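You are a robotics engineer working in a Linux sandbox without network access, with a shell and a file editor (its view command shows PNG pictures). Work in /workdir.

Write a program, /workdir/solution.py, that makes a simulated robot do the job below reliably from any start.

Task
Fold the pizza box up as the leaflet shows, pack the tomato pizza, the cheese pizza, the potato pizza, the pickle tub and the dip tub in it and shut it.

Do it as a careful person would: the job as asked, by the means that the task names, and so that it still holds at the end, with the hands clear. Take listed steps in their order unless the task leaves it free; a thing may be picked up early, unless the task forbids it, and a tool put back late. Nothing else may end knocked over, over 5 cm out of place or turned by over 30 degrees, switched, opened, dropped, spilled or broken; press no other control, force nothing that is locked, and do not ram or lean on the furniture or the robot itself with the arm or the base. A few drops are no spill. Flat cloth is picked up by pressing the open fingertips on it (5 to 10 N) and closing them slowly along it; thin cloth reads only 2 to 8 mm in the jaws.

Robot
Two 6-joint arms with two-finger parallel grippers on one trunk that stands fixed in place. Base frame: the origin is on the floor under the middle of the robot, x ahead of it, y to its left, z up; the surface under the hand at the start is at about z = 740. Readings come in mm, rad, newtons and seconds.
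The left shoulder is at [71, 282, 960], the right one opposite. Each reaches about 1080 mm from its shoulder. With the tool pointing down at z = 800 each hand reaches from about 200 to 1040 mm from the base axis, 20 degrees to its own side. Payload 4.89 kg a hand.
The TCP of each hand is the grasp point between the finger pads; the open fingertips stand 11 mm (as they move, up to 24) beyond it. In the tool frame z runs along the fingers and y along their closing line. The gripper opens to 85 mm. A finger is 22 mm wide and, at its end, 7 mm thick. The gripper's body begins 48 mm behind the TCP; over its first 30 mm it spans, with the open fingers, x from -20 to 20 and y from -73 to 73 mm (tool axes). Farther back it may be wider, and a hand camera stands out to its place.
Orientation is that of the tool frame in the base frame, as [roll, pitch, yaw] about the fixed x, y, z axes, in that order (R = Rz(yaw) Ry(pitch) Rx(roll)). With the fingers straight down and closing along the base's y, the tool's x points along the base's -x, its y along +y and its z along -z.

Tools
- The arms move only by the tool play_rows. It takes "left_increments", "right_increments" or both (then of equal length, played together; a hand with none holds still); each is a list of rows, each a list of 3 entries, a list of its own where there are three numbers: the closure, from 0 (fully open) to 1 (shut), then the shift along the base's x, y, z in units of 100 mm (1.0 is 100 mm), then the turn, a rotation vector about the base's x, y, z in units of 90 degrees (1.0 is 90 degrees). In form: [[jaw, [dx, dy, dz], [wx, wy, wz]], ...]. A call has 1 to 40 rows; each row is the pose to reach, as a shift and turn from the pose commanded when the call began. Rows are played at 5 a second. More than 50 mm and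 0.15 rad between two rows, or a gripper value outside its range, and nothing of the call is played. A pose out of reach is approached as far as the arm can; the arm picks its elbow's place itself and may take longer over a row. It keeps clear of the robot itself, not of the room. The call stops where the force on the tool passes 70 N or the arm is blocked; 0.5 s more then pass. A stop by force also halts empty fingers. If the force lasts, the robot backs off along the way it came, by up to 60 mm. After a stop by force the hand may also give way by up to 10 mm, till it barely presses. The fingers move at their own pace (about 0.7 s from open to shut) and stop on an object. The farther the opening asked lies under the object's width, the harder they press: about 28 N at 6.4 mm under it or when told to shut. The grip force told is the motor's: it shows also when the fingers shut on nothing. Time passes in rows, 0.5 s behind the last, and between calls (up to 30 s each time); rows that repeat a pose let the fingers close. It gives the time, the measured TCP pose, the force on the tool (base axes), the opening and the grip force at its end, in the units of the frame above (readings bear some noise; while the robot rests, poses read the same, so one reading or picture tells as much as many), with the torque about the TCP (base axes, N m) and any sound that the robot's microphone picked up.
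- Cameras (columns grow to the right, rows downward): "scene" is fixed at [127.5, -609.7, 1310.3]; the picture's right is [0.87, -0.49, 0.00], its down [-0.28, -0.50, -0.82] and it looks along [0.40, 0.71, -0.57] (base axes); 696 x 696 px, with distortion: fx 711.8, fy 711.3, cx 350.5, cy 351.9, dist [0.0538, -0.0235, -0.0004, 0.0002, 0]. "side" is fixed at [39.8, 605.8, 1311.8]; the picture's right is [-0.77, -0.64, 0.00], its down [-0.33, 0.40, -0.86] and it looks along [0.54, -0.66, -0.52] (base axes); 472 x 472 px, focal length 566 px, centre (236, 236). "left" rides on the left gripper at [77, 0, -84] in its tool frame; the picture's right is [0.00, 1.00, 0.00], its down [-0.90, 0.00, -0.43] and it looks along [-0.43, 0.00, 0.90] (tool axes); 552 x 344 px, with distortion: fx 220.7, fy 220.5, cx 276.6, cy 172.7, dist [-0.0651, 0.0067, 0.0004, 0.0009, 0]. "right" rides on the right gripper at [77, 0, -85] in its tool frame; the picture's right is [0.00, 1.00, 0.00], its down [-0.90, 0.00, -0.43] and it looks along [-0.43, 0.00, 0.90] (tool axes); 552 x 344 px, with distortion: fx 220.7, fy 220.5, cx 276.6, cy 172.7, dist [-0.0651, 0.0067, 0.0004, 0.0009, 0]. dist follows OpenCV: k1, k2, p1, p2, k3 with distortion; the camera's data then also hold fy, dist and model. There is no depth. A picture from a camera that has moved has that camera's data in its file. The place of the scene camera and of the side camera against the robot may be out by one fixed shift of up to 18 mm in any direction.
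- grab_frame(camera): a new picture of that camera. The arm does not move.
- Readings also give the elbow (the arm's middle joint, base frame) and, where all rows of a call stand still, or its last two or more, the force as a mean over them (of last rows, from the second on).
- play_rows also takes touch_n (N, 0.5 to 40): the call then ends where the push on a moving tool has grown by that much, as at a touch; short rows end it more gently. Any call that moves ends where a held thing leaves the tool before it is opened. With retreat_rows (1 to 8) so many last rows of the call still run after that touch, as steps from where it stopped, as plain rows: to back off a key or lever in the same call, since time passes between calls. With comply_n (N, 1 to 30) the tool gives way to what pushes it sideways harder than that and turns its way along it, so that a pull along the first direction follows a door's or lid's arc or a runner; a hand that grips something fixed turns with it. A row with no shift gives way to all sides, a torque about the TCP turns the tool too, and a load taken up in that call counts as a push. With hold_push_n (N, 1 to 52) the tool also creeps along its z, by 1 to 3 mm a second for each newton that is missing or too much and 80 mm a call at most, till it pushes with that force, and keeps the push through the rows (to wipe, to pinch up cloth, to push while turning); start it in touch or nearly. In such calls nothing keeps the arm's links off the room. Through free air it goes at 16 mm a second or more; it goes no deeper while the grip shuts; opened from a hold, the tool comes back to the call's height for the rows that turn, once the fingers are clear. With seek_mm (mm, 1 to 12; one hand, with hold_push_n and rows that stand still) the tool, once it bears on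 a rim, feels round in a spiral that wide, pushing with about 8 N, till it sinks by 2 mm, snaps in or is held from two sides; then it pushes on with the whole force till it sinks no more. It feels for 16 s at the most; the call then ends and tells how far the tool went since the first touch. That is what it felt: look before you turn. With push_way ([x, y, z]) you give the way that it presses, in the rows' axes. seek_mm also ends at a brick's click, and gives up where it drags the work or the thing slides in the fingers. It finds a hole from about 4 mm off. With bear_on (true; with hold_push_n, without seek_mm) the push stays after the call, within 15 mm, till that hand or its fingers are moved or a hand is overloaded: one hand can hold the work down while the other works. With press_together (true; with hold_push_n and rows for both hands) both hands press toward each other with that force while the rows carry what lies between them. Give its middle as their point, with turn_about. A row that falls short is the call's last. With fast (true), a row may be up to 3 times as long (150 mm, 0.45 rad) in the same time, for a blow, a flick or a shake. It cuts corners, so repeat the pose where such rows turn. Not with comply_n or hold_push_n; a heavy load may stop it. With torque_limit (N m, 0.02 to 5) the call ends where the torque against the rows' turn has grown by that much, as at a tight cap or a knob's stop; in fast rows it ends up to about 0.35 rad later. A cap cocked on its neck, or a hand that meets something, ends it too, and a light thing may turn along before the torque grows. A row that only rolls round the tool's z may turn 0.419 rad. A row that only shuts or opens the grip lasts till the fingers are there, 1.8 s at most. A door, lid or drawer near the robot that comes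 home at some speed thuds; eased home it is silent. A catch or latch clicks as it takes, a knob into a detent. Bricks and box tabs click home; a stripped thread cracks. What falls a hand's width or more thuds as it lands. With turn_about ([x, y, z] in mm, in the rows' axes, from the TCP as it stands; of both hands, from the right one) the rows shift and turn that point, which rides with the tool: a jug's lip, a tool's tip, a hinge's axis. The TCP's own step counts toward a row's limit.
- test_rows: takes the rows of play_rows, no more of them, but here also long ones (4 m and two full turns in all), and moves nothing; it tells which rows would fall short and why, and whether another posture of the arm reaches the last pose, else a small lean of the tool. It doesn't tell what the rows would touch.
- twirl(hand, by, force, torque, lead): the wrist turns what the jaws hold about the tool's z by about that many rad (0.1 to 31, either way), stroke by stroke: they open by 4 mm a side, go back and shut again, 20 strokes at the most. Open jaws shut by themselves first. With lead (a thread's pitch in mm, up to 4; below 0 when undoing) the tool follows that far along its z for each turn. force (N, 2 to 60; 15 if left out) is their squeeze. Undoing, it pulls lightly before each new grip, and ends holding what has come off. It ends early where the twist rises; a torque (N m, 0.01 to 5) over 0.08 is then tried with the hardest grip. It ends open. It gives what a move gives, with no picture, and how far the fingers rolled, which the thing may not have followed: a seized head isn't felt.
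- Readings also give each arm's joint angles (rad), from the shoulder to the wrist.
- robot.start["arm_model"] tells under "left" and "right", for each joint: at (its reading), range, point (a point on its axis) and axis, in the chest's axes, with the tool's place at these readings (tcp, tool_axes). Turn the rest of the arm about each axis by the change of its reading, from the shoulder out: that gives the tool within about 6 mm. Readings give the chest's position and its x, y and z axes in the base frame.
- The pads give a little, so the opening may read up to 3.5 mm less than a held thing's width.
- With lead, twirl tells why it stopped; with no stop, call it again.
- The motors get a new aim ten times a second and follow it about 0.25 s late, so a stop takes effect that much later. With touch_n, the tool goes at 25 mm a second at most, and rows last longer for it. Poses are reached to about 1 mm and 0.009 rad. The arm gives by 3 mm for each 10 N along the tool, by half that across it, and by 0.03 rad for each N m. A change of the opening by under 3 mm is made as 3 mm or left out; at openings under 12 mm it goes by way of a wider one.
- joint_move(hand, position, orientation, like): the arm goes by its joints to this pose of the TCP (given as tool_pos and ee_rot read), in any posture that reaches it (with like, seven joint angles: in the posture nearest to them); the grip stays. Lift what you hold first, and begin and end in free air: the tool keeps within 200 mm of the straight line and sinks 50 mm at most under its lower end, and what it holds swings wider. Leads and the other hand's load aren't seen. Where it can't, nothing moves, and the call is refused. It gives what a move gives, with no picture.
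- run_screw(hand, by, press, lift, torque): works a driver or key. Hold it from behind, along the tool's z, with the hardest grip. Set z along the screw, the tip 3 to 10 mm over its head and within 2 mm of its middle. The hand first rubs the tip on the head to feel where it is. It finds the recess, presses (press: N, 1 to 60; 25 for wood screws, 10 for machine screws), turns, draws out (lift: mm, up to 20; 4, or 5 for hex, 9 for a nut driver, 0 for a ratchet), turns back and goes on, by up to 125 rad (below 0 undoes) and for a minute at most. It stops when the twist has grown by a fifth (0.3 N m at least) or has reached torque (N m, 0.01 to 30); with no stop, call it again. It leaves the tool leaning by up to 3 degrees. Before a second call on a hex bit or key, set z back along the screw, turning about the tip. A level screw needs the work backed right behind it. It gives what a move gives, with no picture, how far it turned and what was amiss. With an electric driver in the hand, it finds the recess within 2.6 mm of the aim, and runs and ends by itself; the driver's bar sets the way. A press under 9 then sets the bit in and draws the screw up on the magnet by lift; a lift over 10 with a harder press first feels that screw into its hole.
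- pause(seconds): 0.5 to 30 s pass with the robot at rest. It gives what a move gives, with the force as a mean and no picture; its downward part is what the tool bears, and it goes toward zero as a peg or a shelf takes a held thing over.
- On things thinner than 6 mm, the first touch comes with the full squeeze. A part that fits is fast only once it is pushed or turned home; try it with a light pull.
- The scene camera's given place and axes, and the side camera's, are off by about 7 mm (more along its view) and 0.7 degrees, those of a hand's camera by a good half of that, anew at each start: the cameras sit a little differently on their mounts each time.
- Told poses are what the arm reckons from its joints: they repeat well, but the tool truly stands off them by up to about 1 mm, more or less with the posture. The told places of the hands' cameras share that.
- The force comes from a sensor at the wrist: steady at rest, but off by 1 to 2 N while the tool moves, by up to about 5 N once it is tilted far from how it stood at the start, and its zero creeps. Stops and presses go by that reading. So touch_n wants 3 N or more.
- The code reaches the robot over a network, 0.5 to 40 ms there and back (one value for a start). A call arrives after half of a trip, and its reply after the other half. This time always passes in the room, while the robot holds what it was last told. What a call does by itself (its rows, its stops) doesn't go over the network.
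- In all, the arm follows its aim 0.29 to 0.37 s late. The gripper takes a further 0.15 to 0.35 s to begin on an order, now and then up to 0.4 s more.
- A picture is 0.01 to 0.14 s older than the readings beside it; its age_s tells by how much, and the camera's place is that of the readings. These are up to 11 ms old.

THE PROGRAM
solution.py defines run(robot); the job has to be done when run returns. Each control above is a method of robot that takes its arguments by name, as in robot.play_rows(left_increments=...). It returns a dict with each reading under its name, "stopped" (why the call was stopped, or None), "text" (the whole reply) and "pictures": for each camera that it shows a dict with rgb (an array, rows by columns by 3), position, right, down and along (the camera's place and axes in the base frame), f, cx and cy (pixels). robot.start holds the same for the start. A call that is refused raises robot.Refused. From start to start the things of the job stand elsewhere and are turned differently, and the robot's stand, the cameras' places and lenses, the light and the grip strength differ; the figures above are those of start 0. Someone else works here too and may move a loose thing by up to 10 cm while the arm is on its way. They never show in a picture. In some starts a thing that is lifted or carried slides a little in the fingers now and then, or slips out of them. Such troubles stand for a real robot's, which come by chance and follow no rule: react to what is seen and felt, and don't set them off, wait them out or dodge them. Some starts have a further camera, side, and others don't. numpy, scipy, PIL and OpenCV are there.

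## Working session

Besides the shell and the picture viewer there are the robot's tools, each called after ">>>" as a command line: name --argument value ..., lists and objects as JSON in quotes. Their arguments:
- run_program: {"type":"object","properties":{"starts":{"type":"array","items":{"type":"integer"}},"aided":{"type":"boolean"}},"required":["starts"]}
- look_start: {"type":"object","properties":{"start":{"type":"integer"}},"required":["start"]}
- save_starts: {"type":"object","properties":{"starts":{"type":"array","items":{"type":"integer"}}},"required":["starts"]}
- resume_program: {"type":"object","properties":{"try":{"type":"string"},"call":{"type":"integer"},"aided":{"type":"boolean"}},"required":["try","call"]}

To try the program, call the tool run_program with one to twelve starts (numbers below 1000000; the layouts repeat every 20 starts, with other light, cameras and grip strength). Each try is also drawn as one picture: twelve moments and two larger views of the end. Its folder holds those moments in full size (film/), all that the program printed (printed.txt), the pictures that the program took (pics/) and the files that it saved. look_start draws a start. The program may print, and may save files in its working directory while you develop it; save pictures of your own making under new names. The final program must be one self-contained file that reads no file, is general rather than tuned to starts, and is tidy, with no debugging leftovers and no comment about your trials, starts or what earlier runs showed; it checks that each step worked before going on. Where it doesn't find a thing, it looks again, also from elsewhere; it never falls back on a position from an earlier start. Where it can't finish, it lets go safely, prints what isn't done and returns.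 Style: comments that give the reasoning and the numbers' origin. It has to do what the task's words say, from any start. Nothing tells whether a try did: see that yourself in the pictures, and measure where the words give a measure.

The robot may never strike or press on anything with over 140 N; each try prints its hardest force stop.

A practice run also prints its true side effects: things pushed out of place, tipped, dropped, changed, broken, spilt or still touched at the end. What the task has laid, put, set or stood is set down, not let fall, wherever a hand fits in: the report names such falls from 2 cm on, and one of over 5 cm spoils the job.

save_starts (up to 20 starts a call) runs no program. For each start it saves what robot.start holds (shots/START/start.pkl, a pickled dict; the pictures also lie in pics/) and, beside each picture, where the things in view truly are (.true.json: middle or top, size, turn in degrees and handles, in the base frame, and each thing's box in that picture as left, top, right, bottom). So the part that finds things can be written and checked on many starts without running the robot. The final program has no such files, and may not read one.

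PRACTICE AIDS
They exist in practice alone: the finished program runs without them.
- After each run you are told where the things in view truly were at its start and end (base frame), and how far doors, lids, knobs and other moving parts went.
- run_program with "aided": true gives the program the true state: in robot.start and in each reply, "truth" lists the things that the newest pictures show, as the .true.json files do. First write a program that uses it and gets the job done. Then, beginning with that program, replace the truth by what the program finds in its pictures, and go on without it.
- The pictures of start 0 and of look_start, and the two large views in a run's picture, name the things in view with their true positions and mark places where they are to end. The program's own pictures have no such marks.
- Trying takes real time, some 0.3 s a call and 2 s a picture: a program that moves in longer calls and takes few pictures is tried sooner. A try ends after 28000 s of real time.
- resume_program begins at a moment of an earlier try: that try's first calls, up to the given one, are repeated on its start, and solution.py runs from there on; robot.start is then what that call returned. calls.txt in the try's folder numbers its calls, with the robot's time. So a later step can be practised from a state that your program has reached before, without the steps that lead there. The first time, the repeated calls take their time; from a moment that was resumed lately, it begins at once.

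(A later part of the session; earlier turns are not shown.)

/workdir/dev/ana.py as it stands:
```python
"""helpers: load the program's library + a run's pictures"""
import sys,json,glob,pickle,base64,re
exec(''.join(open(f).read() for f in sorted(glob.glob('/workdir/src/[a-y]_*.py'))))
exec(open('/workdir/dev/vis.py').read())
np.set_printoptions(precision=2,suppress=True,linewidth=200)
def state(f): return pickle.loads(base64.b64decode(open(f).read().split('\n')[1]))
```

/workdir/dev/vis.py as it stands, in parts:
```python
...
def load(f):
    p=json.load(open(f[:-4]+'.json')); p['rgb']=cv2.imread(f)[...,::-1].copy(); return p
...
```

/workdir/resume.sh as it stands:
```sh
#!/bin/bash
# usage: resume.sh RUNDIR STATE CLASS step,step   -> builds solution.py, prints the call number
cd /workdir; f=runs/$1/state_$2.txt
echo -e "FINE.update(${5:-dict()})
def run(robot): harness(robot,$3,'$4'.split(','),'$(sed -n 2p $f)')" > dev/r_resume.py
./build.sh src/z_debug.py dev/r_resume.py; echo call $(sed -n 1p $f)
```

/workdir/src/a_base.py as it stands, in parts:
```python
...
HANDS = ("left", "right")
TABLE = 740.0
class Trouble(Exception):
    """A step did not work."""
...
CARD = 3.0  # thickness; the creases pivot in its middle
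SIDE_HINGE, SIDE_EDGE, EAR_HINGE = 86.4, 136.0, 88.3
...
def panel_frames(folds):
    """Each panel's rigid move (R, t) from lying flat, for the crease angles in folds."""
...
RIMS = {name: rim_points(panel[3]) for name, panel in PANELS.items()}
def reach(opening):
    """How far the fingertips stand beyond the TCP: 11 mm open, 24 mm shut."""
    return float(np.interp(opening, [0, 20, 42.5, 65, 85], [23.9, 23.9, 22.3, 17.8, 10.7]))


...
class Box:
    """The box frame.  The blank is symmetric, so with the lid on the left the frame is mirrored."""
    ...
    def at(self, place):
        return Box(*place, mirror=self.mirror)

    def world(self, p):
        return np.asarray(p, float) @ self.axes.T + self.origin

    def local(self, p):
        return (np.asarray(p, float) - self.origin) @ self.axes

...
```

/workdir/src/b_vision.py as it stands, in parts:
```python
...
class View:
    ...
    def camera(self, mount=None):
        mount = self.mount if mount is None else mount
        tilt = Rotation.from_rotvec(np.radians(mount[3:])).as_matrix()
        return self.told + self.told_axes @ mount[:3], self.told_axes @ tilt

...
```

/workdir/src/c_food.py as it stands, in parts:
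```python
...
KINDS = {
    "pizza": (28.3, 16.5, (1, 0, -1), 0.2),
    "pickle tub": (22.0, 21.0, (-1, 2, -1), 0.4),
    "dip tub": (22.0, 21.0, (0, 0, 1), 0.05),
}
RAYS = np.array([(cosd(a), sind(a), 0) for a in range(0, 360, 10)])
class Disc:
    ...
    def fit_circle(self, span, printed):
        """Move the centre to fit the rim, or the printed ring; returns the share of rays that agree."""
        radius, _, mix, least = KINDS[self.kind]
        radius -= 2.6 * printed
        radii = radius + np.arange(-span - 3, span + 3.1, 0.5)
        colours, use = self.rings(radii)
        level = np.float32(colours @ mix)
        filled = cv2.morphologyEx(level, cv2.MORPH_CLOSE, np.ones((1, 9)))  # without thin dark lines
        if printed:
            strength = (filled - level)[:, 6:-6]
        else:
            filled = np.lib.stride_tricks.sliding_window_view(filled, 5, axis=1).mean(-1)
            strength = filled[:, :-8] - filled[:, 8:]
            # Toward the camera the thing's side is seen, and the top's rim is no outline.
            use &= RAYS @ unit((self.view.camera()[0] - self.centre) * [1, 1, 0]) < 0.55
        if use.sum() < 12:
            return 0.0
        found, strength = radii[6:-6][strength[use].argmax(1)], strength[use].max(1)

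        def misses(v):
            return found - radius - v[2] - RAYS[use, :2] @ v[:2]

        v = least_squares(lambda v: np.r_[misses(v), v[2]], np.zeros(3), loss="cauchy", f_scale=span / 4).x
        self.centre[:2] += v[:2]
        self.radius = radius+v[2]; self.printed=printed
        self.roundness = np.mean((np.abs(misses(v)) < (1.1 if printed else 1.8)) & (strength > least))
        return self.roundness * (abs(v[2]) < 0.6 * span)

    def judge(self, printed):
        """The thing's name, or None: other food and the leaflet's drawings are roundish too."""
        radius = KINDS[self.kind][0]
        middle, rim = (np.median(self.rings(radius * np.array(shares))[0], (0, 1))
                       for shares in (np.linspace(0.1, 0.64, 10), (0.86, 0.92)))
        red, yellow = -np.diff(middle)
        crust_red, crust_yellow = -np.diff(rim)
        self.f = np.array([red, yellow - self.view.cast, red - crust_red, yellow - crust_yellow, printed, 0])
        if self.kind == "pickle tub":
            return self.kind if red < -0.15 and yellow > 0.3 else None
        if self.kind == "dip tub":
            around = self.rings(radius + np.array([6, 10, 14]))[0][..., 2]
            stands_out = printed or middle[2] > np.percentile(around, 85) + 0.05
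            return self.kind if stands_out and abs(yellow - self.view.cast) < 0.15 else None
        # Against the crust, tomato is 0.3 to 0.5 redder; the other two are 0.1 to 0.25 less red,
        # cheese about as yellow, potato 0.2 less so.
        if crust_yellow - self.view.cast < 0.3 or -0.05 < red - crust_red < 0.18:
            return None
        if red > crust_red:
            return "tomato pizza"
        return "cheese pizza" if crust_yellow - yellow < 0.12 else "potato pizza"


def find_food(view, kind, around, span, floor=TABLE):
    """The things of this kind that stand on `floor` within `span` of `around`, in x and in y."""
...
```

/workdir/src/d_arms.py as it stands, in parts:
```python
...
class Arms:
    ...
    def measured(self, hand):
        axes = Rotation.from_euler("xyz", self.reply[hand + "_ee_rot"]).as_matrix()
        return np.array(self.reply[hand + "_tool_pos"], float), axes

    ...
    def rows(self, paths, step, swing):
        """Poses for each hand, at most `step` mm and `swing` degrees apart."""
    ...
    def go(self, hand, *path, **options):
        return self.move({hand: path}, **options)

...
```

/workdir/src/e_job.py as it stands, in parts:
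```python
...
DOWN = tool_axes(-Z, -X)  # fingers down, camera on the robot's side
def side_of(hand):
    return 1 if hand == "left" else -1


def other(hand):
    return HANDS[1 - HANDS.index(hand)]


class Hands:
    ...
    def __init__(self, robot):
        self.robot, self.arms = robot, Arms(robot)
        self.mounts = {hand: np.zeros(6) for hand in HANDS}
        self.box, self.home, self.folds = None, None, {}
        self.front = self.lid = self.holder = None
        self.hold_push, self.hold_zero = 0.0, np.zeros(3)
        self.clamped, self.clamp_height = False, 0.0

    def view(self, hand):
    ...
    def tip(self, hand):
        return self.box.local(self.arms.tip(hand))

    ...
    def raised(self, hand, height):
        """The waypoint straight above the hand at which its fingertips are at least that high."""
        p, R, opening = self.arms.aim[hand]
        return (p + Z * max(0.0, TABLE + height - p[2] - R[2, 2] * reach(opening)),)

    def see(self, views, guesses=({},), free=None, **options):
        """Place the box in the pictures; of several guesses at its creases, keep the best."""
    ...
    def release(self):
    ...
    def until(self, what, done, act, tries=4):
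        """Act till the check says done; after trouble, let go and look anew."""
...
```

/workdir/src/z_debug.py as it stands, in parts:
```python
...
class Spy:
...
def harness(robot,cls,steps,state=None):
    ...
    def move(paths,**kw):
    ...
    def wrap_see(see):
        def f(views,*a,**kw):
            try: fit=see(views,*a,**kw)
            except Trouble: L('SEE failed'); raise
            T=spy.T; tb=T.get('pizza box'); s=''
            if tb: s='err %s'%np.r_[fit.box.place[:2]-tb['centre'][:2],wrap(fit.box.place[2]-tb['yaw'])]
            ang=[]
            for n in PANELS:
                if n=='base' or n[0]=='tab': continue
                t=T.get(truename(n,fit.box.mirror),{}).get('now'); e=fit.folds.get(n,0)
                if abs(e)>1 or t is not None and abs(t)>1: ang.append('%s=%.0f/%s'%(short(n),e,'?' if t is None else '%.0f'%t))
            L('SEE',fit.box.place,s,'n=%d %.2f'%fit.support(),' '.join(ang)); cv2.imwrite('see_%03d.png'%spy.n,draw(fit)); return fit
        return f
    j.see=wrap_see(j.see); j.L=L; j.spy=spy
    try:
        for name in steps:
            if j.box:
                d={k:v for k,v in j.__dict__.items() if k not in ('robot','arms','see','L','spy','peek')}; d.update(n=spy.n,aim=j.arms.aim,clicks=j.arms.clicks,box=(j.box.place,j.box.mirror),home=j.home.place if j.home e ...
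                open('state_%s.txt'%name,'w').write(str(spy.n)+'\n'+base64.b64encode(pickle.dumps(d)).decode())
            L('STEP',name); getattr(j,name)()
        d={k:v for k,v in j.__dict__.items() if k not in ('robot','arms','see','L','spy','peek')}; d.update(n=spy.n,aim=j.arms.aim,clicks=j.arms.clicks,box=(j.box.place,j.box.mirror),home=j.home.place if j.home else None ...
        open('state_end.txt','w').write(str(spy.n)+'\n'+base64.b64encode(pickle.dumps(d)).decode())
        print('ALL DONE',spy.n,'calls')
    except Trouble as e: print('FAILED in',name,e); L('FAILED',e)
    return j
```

```bash
cd /workdir && python - <<'E'
p='src/c_food.py'; s=open(p).read()
s=s.replace("(28.3, 16.5,","(28.5, 17.5,")
s=s.replace('''        self.radius = radius+v[2]; self.printed=printed
        self.roundness = np.mean((np.abs(misses(v)) < (1.1 if printed else 1.8)) & (strength > least))
        return self.roundness * (abs(v[2]) < 0.6 * span)
''','''        agree = (np.abs(misses(v)) < (1.1 if printed else 1.8)) & (strength > least)
        return np.mean(agree) if abs(v[2]) < 0.6 * span else 0.0
''').replace('''        self.f = np.array([red, yellow - self.view.cast, red - crust_red, yellow - crust_yellow, printed, 0])
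''','')
open(p,'w').write(s)
E
cat > src/h_pack.py <<'E'

# ------------------------------------------------------------------ packing

# name: kind, place in the box, and the side of the hand's camera (the jaws close across that way).
# In this order and layout, 3 mm or more stay between things, fingers, walls and the lid's wings.
FOOD = {
    "tomato pizza": ("pizza", (0, 48), -Y),
    "cheese pizza": ("pizza", (-43, 3), X),
    "potato pizza": ("pizza", (43, 3), X),
    "pickle tub": ("pickle tub", (-34, -51), -Y),
    "dip tub": ("dip tub", (33, -51), -Y),
}
# kind: width, the fingertips' height on it, and the opening that grips it.  A pizza gives by
# 1.8 mm a newton, so it is held with 4 N, well under the 7 N that would dent it.
GRIPS = {"pizza": (58.0, 9.0, 50.5), "pickle tub": (44.0, 12.0, 41.0), "dip tub": (44.0, 12.0, 41.0)}


def clearance(pose, points, load=None):
    """The least distance from the points to the upright gripper, or to the room above its parts.

    load is the width and grip height of what it holds.
    """
    position, R, opening = pose
    x, y, z = ((points - position) @ R).T
    height = reach(opening) - z
    # From and to along tool x, half width, and height over the fingertips: fingers, their links,
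    # knuckles, body and camera.
    parts = [(-11, 11, opening / 2 + 13, 0), (-20, 20, opening / 2 + 22, 37), (-20, 20, 73, 48),
             (-57, 38, 45, 85), (38, 112, 20, 96)]
    if load:
        parts.append((-load[0] / 2, load[0] / 2, load[0] / 2, -load[1]))
    return min(np.linalg.norm(np.maximum([np.maximum(x0 - x, x - x1), np.abs(y) - half, low - height], 0), axis=0).min()
               for x0, x1, half, low in parts)


class Packing(Lid):
    def obstacles(self, but):
        """Points on the rims of the box's panels and of all food but that."""
        points = [self.box.world((RIMS[name][1] + Z * CARD / 2) @ R.T + t)
                  for name, (R, t) in panel_frames(self.folds).items() if name != "base"]
        points += [place * [1, 1, 0] + Z * (TABLE + 23) + RAYS * GRIPS[FOOD[name][0]][0] / 2
                   for name, place in self.food.items() if name != but]
        return np.concatenate(points)

    def in_box(self, place):
        return np.all(np.abs(self.box.local(place)[:2]) < SIDE_HINGE)

    def park(self, hand):
        """High up at the hand's own side, out of the other's way."""
        spot = np.array([500, side_of(hand) * 420, TABLE + 290])
        if np.linalg.norm(self.arms.aim[hand][0] - spot) > 10:
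            self.arms.go(hand, self.raised(hand, 230), (spot, DOWN, 85.0))

    def search_food(self, wanted):
        """Look over the table from more and more places till the wanted things have been seen.

        Only what two views put in the same place, at the height of its kind, counts: that rules
        out the drawings on the leaflet.
        """
        seen = []
        for x, left, right in ((670, 200, -160), (670, 30, -340), (520, 230, -130), (520, 30, -340), (380, 200, -200)):
            self.arms.move({hand: [self.raised(hand, 250), (np.array([x, y, TABLE + 290]), DOWN, 85.0)]
                            for hand, y in zip(HANDS, (left, right))})
            for view in map(self.view, HANDS):
                seen += [disc for kind in KINDS for disc in find_food(view, kind, (x + 50, 0), 500)]
            groups = []
            for disc in seen:
                near = [group for group in groups if group[0].kind == disc.kind
                        and np.linalg.norm(group[0].centre - disc.centre) < 9]
                near[0].append(disc) if near else groups.append([disc])
            groups = [group for group in groups if len({id(disc.view) for disc in group}) > 1]
            found = self.name_groups(groups)
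            if len(seen) and all(name in found for name in wanted):
                break
        self.food = {**{name: self.food[name] for name in self.packed}, **found}
        missing = [name for name in wanted if name not in found]
        if missing:
            raise Trouble(f"the {missing[0]} was not found")

    def name_groups(self, groups):
        """Give each name that is not packed yet to the group of sightings that speaks most for it."""
        groups = [group for group in groups
                  if all(np.linalg.norm((group[0].centre - self.food[name])[:2]) > 15 for name in self.packed)]
        pale, votes, found = {"cheese pizza", "potato pizza"}, [], {}
        for name in FOOD:
            for k, group in enumerate(groups):
                # From afar, cheese and potato can be taken for each other.
                vote = sum(1 if disc.name == name else 0.3 * ({name, disc.name} == pale) for disc in group)
                if vote and name not in self.packed:
                    votes.append((vote / np.sqrt(len(group)), name, k))
        for _, name, k in sorted(votes, reverse=True):
            if name not in found and k not in found.values():
                found[name] = k
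        return {name: np.median([disc.centre for disc in groups[k]], 0) for name, k in found.items()}

    def spot(self, hand, name):
        """Find the thing close to where it was; someone may have moved it by up to 100 mm."""
        def distance(disc, name):
            return np.linalg.norm((disc.centre - self.food[name])[:2])

        floor = TABLE + CARD * self.in_box(self.food[name])
        discs = [disc for disc in find_food(self.view(hand), FOOD[name][0], self.food[name], 125, floor)
                 if all(distance(disc, another) > 15 for another in self.food if another != name)]
        return min(discs, key=lambda disc: distance(disc, name), default=None)

    def grasp_frame(self, name, opening):
        """A frame under the thing whose x is the camera's side, turned no more than there is need to.

        Unturned, the camera is on the robot's side and the fingers keep clear of the leaflet.
        """
        place, points = self.food[name], self.obstacles(name)
        frames = [Box(*place[:2], 180 + way * angle, mirror=False) for angle in range(0, 106, 15) for way in (1, -1)]
        room = [min(6.0, clearance(frame.pose((0, 0, GRIPS[FOOD[name][0]][1]), opening=opening), points))
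                for frame in frames]
        return frames[np.argmax(room)], max(room)

    def pick(self, hand, name):
        """Come down on the thing in two stages, looking again at each, and grip it."""
        arms, (width, height, grip) = self.arms, GRIPS[FOOD[name][0]]
        opening = width + (8 if self.in_box(self.food[name]) else 14)
        height += CARD * self.in_box(self.food[name])
        level = 230
        for _ in range(8):
            frame, room = self.grasp_frame(name, opening)
            if room < 1:
                raise Trouble(f"there is no room for the fingers round the {name}")
            if level == 230:
                arms.go(hand, self.raised(hand, level), frame.pose((0, 0, level), opening=opening))
                level = 110
            arms.go(hand, frame.pose((0, 0, level), opening=opening))
            disc = self.spot(hand, name)
            if disc is None:
                raise Trouble(f"the {name} is no longer there")
            shift, self.food[name] = np.linalg.norm((disc.centre - self.food[name])[:2]), disc.centre
            if shift > 12:
                level = 230
            elif level == 110:
                level = 45
            else:
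                break
        else:
            raise Trouble(f"the {name} does not stay put")
        frame = frame.at([*self.food[name][:2], frame.place[2]])
        arms.go(hand, frame.pose((0, 0, 32), opening=width, asked=opening))
        if arms.go(hand, frame.pose((0, 0, height), opening=width, asked=opening), step=4, touch_n=4):
            raise Trouble(f"a finger met something beside the {name}")
        arms.go(hand, (None, None, grip))  # in one row, since small steps of the jaws overshoot
        if not self.holds(hand):
            raise Trouble(f"the {name} is not in the jaws")
        return frame

    def holds(self, hand):
        return self.arms.reply[hand + "_grip_force"] > 1.2

    def carry(self, hand, name, frame):
        """To above its place in the box: round the lid, and as low as is safe, in case it slips."""
        arms, (kind, slot, camera) = self.arms, FOOD[name]
        width, height, grip = GRIPS[kind]
        x, y, _ = self.box.local(frame.origin)
        via = (x, y) if self.in_box(frame.origin) else (np.sign(x) * 165, np.clip(y, -60, 40))
        points = self.obstacles(name)
        for level in range(78, 240, 20):
            path = [place.pose((*spot, level), camera=side, opening=width, asked=grip)
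                    for place, spot, side in ((frame, (0, 0), X), (self.box, via, X), (self.box, slot, camera))]
            if all(clearance(pose, points, (width, height)) > 10 for pose in arms.rows({hand: path}, 15, 10)[hand]
                   if pose[0][2] >= path[0][0][2] - 1):
                break
        hover = self.box.pose((*slot, 78), camera=camera, opening=width, asked=grip)
        lift = frame.pose((0, 0, height + 12), opening=width, asked=grip)
        if arms.go(hand, lift, step=6) or arms.go(hand, *path, hover, step=28) or not self.holds(hand):
            raise Trouble(f"the {name} slipped out")

    def set_down(self, hand, name, frame, spot, camera, floor):
        arms, (width, height, grip) = self.arms, GRIPS[FOOD[name][0]]

        def pose(z, opening):
            return frame.pose((*spot, z), camera=camera, opening=width, asked=opening)

        ended = (arms.go(hand, pose(max(72, self.tip(hand)[2]), grip), pose(72, grip))
                 or arms.go(hand, pose(floor + height, grip), step=5, touch_n=4))
        if ended == "lost":
            raise Trouble(f"the {name} slipped out")
        if self.tip(hand)[2] > floor + height + 14:
            raise Trouble(f"the {name} met something on its way down")
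        arms.go(hand, (None, None, width + 7))
        arms.go(hand, (arms.aim[hand][0] + 22 * Z,), pose(110, width + 7), step=22)
        self.food[name] = frame.world((*spot, 0))

    def pack_one(self, name):
        arms, (_, slot, camera) = self.arms, FOOD[name]

        def act(attempt):
            if attempt or name not in self.food:
                self.search_food([name])
            hand = "left" if self.food[name][1] > 0 else "right"
            self.park(other(hand))
            frame = self.pick(hand, name)
            try:
                self.carry(hand, name, frame)
                self.see([self.view(hand)], loose=(6, 4, 2))
                self.set_down(hand, name, self.box, slot, camera, CARD)
            except Trouble:
                if self.holds(hand):
                    arms.go(hand, self.raised(hand, 210), frame.pose((0, 0, 210), asked=arms.aim[hand][2]), step=28)
                    self.set_down(hand, name, frame, (0, 0), X, CARD * self.in_box(frame.origin))
                raise
            disc = self.spot(hand, name)
            if disc:
                self.food[name] = disc.centre
            if np.linalg.norm(self.box.local(self.food[name])[:2] - slot) < 9:
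                self.packed.append(name)

        self.until(f"pack the {name}", lambda: name in self.packed, act)

    def pack(self):
        self.release()
        self.search_food(FOOD)
        for name in FOOD:
            self.pack_one(name)
E
python - <<'E'
p='/workdir/src/e_job.py'; s=open(p).read()
s=s.replace('''        self.clamped, self.clamp_height = False, 0.0''','''        self.clamped, self.clamp_height = False, 0.0
        self.food, self.packed = {}, []''')
open(p,'w').write(s)
p='/workdir/src/z_debug.py'; s=open(p).read()
s=s.replace("    j.see=wrap_see(j.see);","""    FN=('tomato pizza','cheese pizza','potato pizza','pickle tub','dip tub')
    if hasattr(j,'spot'):
        sp=j.spot
        def spot(h,n):
            d=sp(h,n); t=spy.T.get(n); L('SPOT',n,d and d.name,d and d.centre[:2],'true',t and np.array(t['centre']),'box',t and j.box.local(t['centre']),{k:v for k,v in (t or {}).items() if 'tilt' in k}); return d
        j.spot=spot; sf=j.search_food
        def search(w):
            try: sf(w)
            finally: L('FOUND',{k[:3]:v[:2] for k,v in j.food.items()})
        j.search_food=search
    j.see=wrap_see(j.see);""")
s=s.replace("L('SEE',fit.box.place,s,","""ang+=['HELD %s'%(j.arms.measured(v.hand)[1].T@(np.array(T[n]['centre'])-j.arms.tip(v.hand))) for v in views[-1:] for n in FN if n in T and T[n]['centre'][2]>790]
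            L('SEE',fit.box.place,s,""")
s=s.replace("'spy','peek')","'spy','peek','spot','search_food')")
open(p,'w').write(s)
E
./resume.sh 058_start6 end Closing pack,shut; python - <<'E'
exec(open('/workdir/dev/ana.py').read())
d=state('/workdir/runs/058_start6/state_end.txt'); print({k:v for k,v in d.items() if k not in('aim','mounts')})
E
```

```text
1646 solution.py
call 272
{'box': (array([508.7 ,  22.96, 190.39]), np.False_), 'home': array([506.88,  20.89, 190.27]), 'folds': {('side', -1): np.float64(87.12034094399506), ('ear', -1, -1): 88, ('ear', -1, 1): 88, ('side', 1): np.float64(86.60971539701929), ('ear', 1, -1): 88, ('ear', 1, 1): 88, 'front': 90, 'top': 90, 'inner': 90, 'back': np.float64(30.304310015462143), 'lid': np.float64(2.8099309070794054), ('wing', 1): np.float64(92.10398119733456), ('wing', -1): np.float64(89.48795331535757), 'flap': np.float64(56.54122980424441)}, 'front': 'left', 'lid': 'right', 'holder': None, 'hold_push': 45, 'hold_zero': array([-0.53,  0.41,  0.8 ]), 'clamped': True, 'clamp_height': 20, 'worker': 'left', 'n': 272, 'clicks': 2}
```

>>> resume_program --try "058_start6" --call 272 --aided true

```text
start 6: the program crashed; ended at 436 s after 3 calls; force stops 0; side effects: none; picture: runs/059_start6/film.png
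truly, at the start (base frame, mm): pizza box middle [509.0, 21.0, 741.0], turned -170.0 degrees; tomato pizza middle [765.0, 108.0, 750.0], turned 124.0 degrees; pizza box inside top [510.0, 20.0, 743.0], turned -170.0 degrees; cheese pizza middle [728.0, -128.0, 750.0], turned 83.0 degrees; potato pizza middle [749.0, -263.0, 750.0], turned 123.0 degrees; pickle tub middle [718.0, -27.0, 750.0], turned 129.0 degrees; dip tub middle [611.0, -397.0, 750.0], turned 17.0 degrees; pizza box lid flap middle [566.0, -308.0, 741.0], turned to 0.0 degrees (shut 90.0, open 0.0); pizza box front wall middle [490.0, 136.0, 741.0], turned to -0.0 degrees (shut 90.0, open 0.0); pizza box left front ear middle [599.0, 156.0, 741.0], turned to -0.0 degrees (shut 90.0, open 0.0); small croquette middle [520.0, -515.0, 759.0], turned -90.0 degrees; pizza box wall top middle [485.0, 164.0, 741.0], turned to -0.0 degrees (shut 90.0, open 0.0); pizza box inner wall middle [480.0, 191.0, 741.0], turned to 0.0 degrees (shut 90.0, open 0.0); pizza box left side middle [619.0, 40.0, 741.0], turned to 0.0 degrees (shut 90.0, open 0.0); pizza box lid middle [548.0, -203.0, 741.0], turned to 0.0 degrees (shut 90.0, open 0.0); chicken bite middle [442.0, -510.0, 758.0], turned -90.0 degrees
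truly, at the end (base frame, mm): pizza box middle [509.0, 23.0, 741.0], turned -170.0 degrees; tomato pizza middle [765.0, 108.0, 750.0], turned 124.0 degrees; pizza box inside top [509.0, 21.0, 743.0], turned -170.0 degrees; cheese pizza middle [728.0, -128.0, 750.0], turned 83.0 degrees; potato pizza middle [749.0, -263.0, 750.0], turned 123.0 degrees; pickle tub middle [718.0, -27.0, 750.0], turned 129.0 degrees; dip tub middle [611.0, -397.0, 750.0], turned 17.0 degrees; pizza box left lid wing middle [624.0, -158.0, 832.0], turned to 94.0 degrees (shut 90.0, open 0.0); pizza box lid flap middle [559.0, -251.0, 881.0], turned to 57.2 degrees (shut 90.0, open 0.0); pizza box lid middle [546.0, -180.0, 814.0], turned to 1.1 degrees (shut 90.0, open 0.0); pizza box right lid wing middle [466.0, -187.0, 832.0], turned to 95.5 degrees (shut 90.0, open 0.0); pizza box left back ear middle [583.0, -55.0, 766.0], turned to 86.0 degrees (shut 90.0, open 0.0); pizza box left front ear middle [549.0, 120.0, 766.0], turned to 89.6 degrees (shut 90.0, open 0.0); pizza box wall top middle [493.0, 110.0, 791.0], turned to 86.9 degrees (shut 90.0, open 0.0); leaflet middle [918.0, -161.0, 873.0], turned -90.0 degrees; pizza box back wall middle [529.0, -88.0, 755.0], turned to 31.8 degrees (shut 90.0, open 0.0)
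truly, parts that move: pizza box lid flap turns from 90 (shut) to 0 (open) degrees: 0 at the start, -1.3 to 57.2 on the way, 57.2 at the end; pizza box front wall turns from 90 (shut) to 0 (open) degrees: -0 at the start, -0 to 90.4 on the way, 89.4 at the end; pizza box left front ear turns from 90 (shut) to 0 (open) degrees: -0 at the start, -0 to 89.6 on the way, 89.6 at the end; pizza box wall top turns from 90 (shut) to 0 (open) degrees: -0 at the start, -0 to 89.7 on the way, 86.9 at the end; pizza box inner wall turns from 90 (shut) to 0 (open) degrees: 0 at the start, 0 to 92.8 on the way, 92.2 at the end; pizza box left side turns from 90 (shut) to 0 (open) degrees: 0 at the start, 0 to 89.9 on the way, 89.8 at the end; pizza box lid turns from 90 (shut) to 0 (open) degrees: 0 at the start, -1.3 to 12.4 on the way, 1.1 at the end; pizza box left back ear turns from 90 (shut) to 0 (open) degrees: 86.1 at the start, 86 to 87.2 on the way, 86 at the end
^^^^^^^^^^^^^^^^^^^^^^^^^^^^^^^^^^^^^^^^^^^^^^^^^^^^^^^^^^^^^^^^^^^^^^^^^^^^^^^^^^^^^^^^^^^^^^^^^^^^^^^^^^^^^^^^^^^^^^^^^^^^^^^^^^^^^^^^^^^^^^^^^^^^^^^^^^^^^^^^^^^^^^^^^^^^^^^^^^^^^^^^^^^^^^^^^^^^^^^^^^^^^^^^^^^^^^^^^^^^^^^^^^^^^^^^^^^^^^^^^^^^^^^^^^^^^^^^^^^^^^^^^^^^^^^^^^^^^^^^^^^^^^^^^^^^^^^^^^^^^^^^^^^^^^^^^^^^^^^^^^^^^^^^^^^^^^^^^^^^^^^^^^^^^^^^^^^^^^^^^^^^^^^^^^^^^^^^^^^^^^^^^^^^^^^^^^^^^^^^^^^^^^^^^^^^^^^^^^^^^^^^^^^^^^^^^^^^^^^^^^^^^^^^^^^^^^^^^^^^^^^^^^^^^^^^^^^^^^^^^^^^^^^^^^^^^^^^^^^^^^^^^^^^^^^^^^^^^^^^^^^^^^^^^^^^^^^^^^^^^^^^^^^^^^^^^^^^^^^^^^^^^^^^^^^^^^^^^^^^^^^^^^^^^^^^^^^^^^^^^^^^^^^^^^^^^^^^^^^^^^^^^^^^^^^^^^^^^^^^^^^^^^^^^^^^^^^^^^^^^^^^^^^^^^^^^^^^^^^^^^^^^^^^^^^^^^^^^^^^^^^^^^^^^^^^^^^^^^^^^^^^^^^^^^^^^^^^^^^^^^^^^^^^^^^^^^^^^^^^^^^^^^^^^^^^^^^^^^^^^^^^^^^^^^^^^^^^^^^^^^^^^^^^^^^^^^^^^^^^^^^^^^^^^^^^^^^^^^^^^^^^^^^^^^^^^^^^^^^^^^^^^^^^^^^^^^^^^^^^^^^^^^^^^^^^^^^^^^^^^^^^^^^^^^^^^^^^^^^^^^^^^^^^^^^^^^^^^^^^^^^^^^^^^^^^^^^^^^^^^^^^^^^^^^^^^^^^^^^^^^^^^^^^^^^^^^^^^^^^^^^^^^^^^^^^^^^^^^^^^^^^^^^^^^^^^^^^^^^^^^^^^^^^^^^^^^^^^^^^^^^^^^^^^^^^^^^^^^^^^^^^^^^^^^^^^^^^^^^^^^^^^^^^^^^^^^^^^^^^^^^^^^^^^^^^^^^^^^^^^^^^^^^^^^^^^^^^^^^^^^^^^^^^^^^^^^^^^^^^^^^^^^^^^^^^^^^^^^^^^^^^^^^^^^^^^^^^^^^^^^^^^^^^^^^^^^^^^^^^^^^^^^^^^^^^^^^^^^^^^^^^^^^^^^^^^^^^^^^^^^^^^^^^^^^^^^^^^^^^^^^^^^^^^^^^^^^^^^^^^^^^^^^^^^^^^^^^^^^^^^^^^^^^^^^^^^^^^^^^^^^^^^^^^^^^^^^^^^^^^^^^^^^^^^^^^^^^^^^^^^^^^^^^^^^^^^^^^^^^^^^^^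^^^^^^^^^^^^^^^^^^^^^^^^^^^^^^^^^^^^^^^^^^^^^^^^^^^^^^^^^^^^^^^^^^^^^^^^^^^^^^^^^^^^^^^^^^^^^^^^^^^^^^^^^^^^^^^^^^^^^^^^^^^^^^^^^^^^^^^^^^^^^^^^^^^^^^^^^^^^^^^^^^^^^^^^^^^^^^^^^^^^^^^^^^^^^^^^^^^^^^^^^^^^^^^^^^^^^^^^^^^^^^^^^^^^^^^^^^^^^^^^^^^^^^^^^^^^^^^^^^^^^
  File "solution.py", line 1639, in harness
    L('STEP',name); getattr(j,name)()
                    ~~~~~~~~~~~~~~~^^
  File "solution.py", line 1478, in pack
    self.search_food(FOOD)
    ~~~~~~~~~~~~~~~~^^^^^^
  File "solution.py", line 1630, in search
    try: sf(w)
         ~~^^^
  File "solution.py", line 1326, in search_food
    seen += [disc for kind in KINDS for disc in find_food(view, kind, (x + 50, 0), 500)]
                                                ~~~~~~~~~^^^^^^^^^^^^^^^^^^^^^^^^^^^^^^
  File "solution.py", line 468, in find_food
    return [disc for disc in discs if disc.name and np.abs(disc.centre - around)[:2].max() < span]
                                                           ~~~~~~~~~~~~^~~~~~~~
ValueError: operands could not be broadcast together with shapes (3,) (2,)
```

```bash
cd /workdir && ls && ls src && wc -l src/*
```

```text
__pycache__
build.sh
dev
exp.sh
fresh.sh
lg.sh
pics
resume.sh
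runs
shots
solution.py
src
start0
a_base.py
b_vision.py
c_food.py
d_arms.py
e_job.py
f_tray.py
g_lid.py
h_pack.py
i_close.py
z_debug.py
  154 src/a_base.py
  214 src/b_vision.py
  100 src/c_food.py
   87 src/d_arms.py
  185 src/e_job.py
  299 src/f_tray.py
  222 src/g_lid.py
  219 src/h_pack.py
   65 src/i_close.py
   99 src/z_debug.py
 1644 total
```

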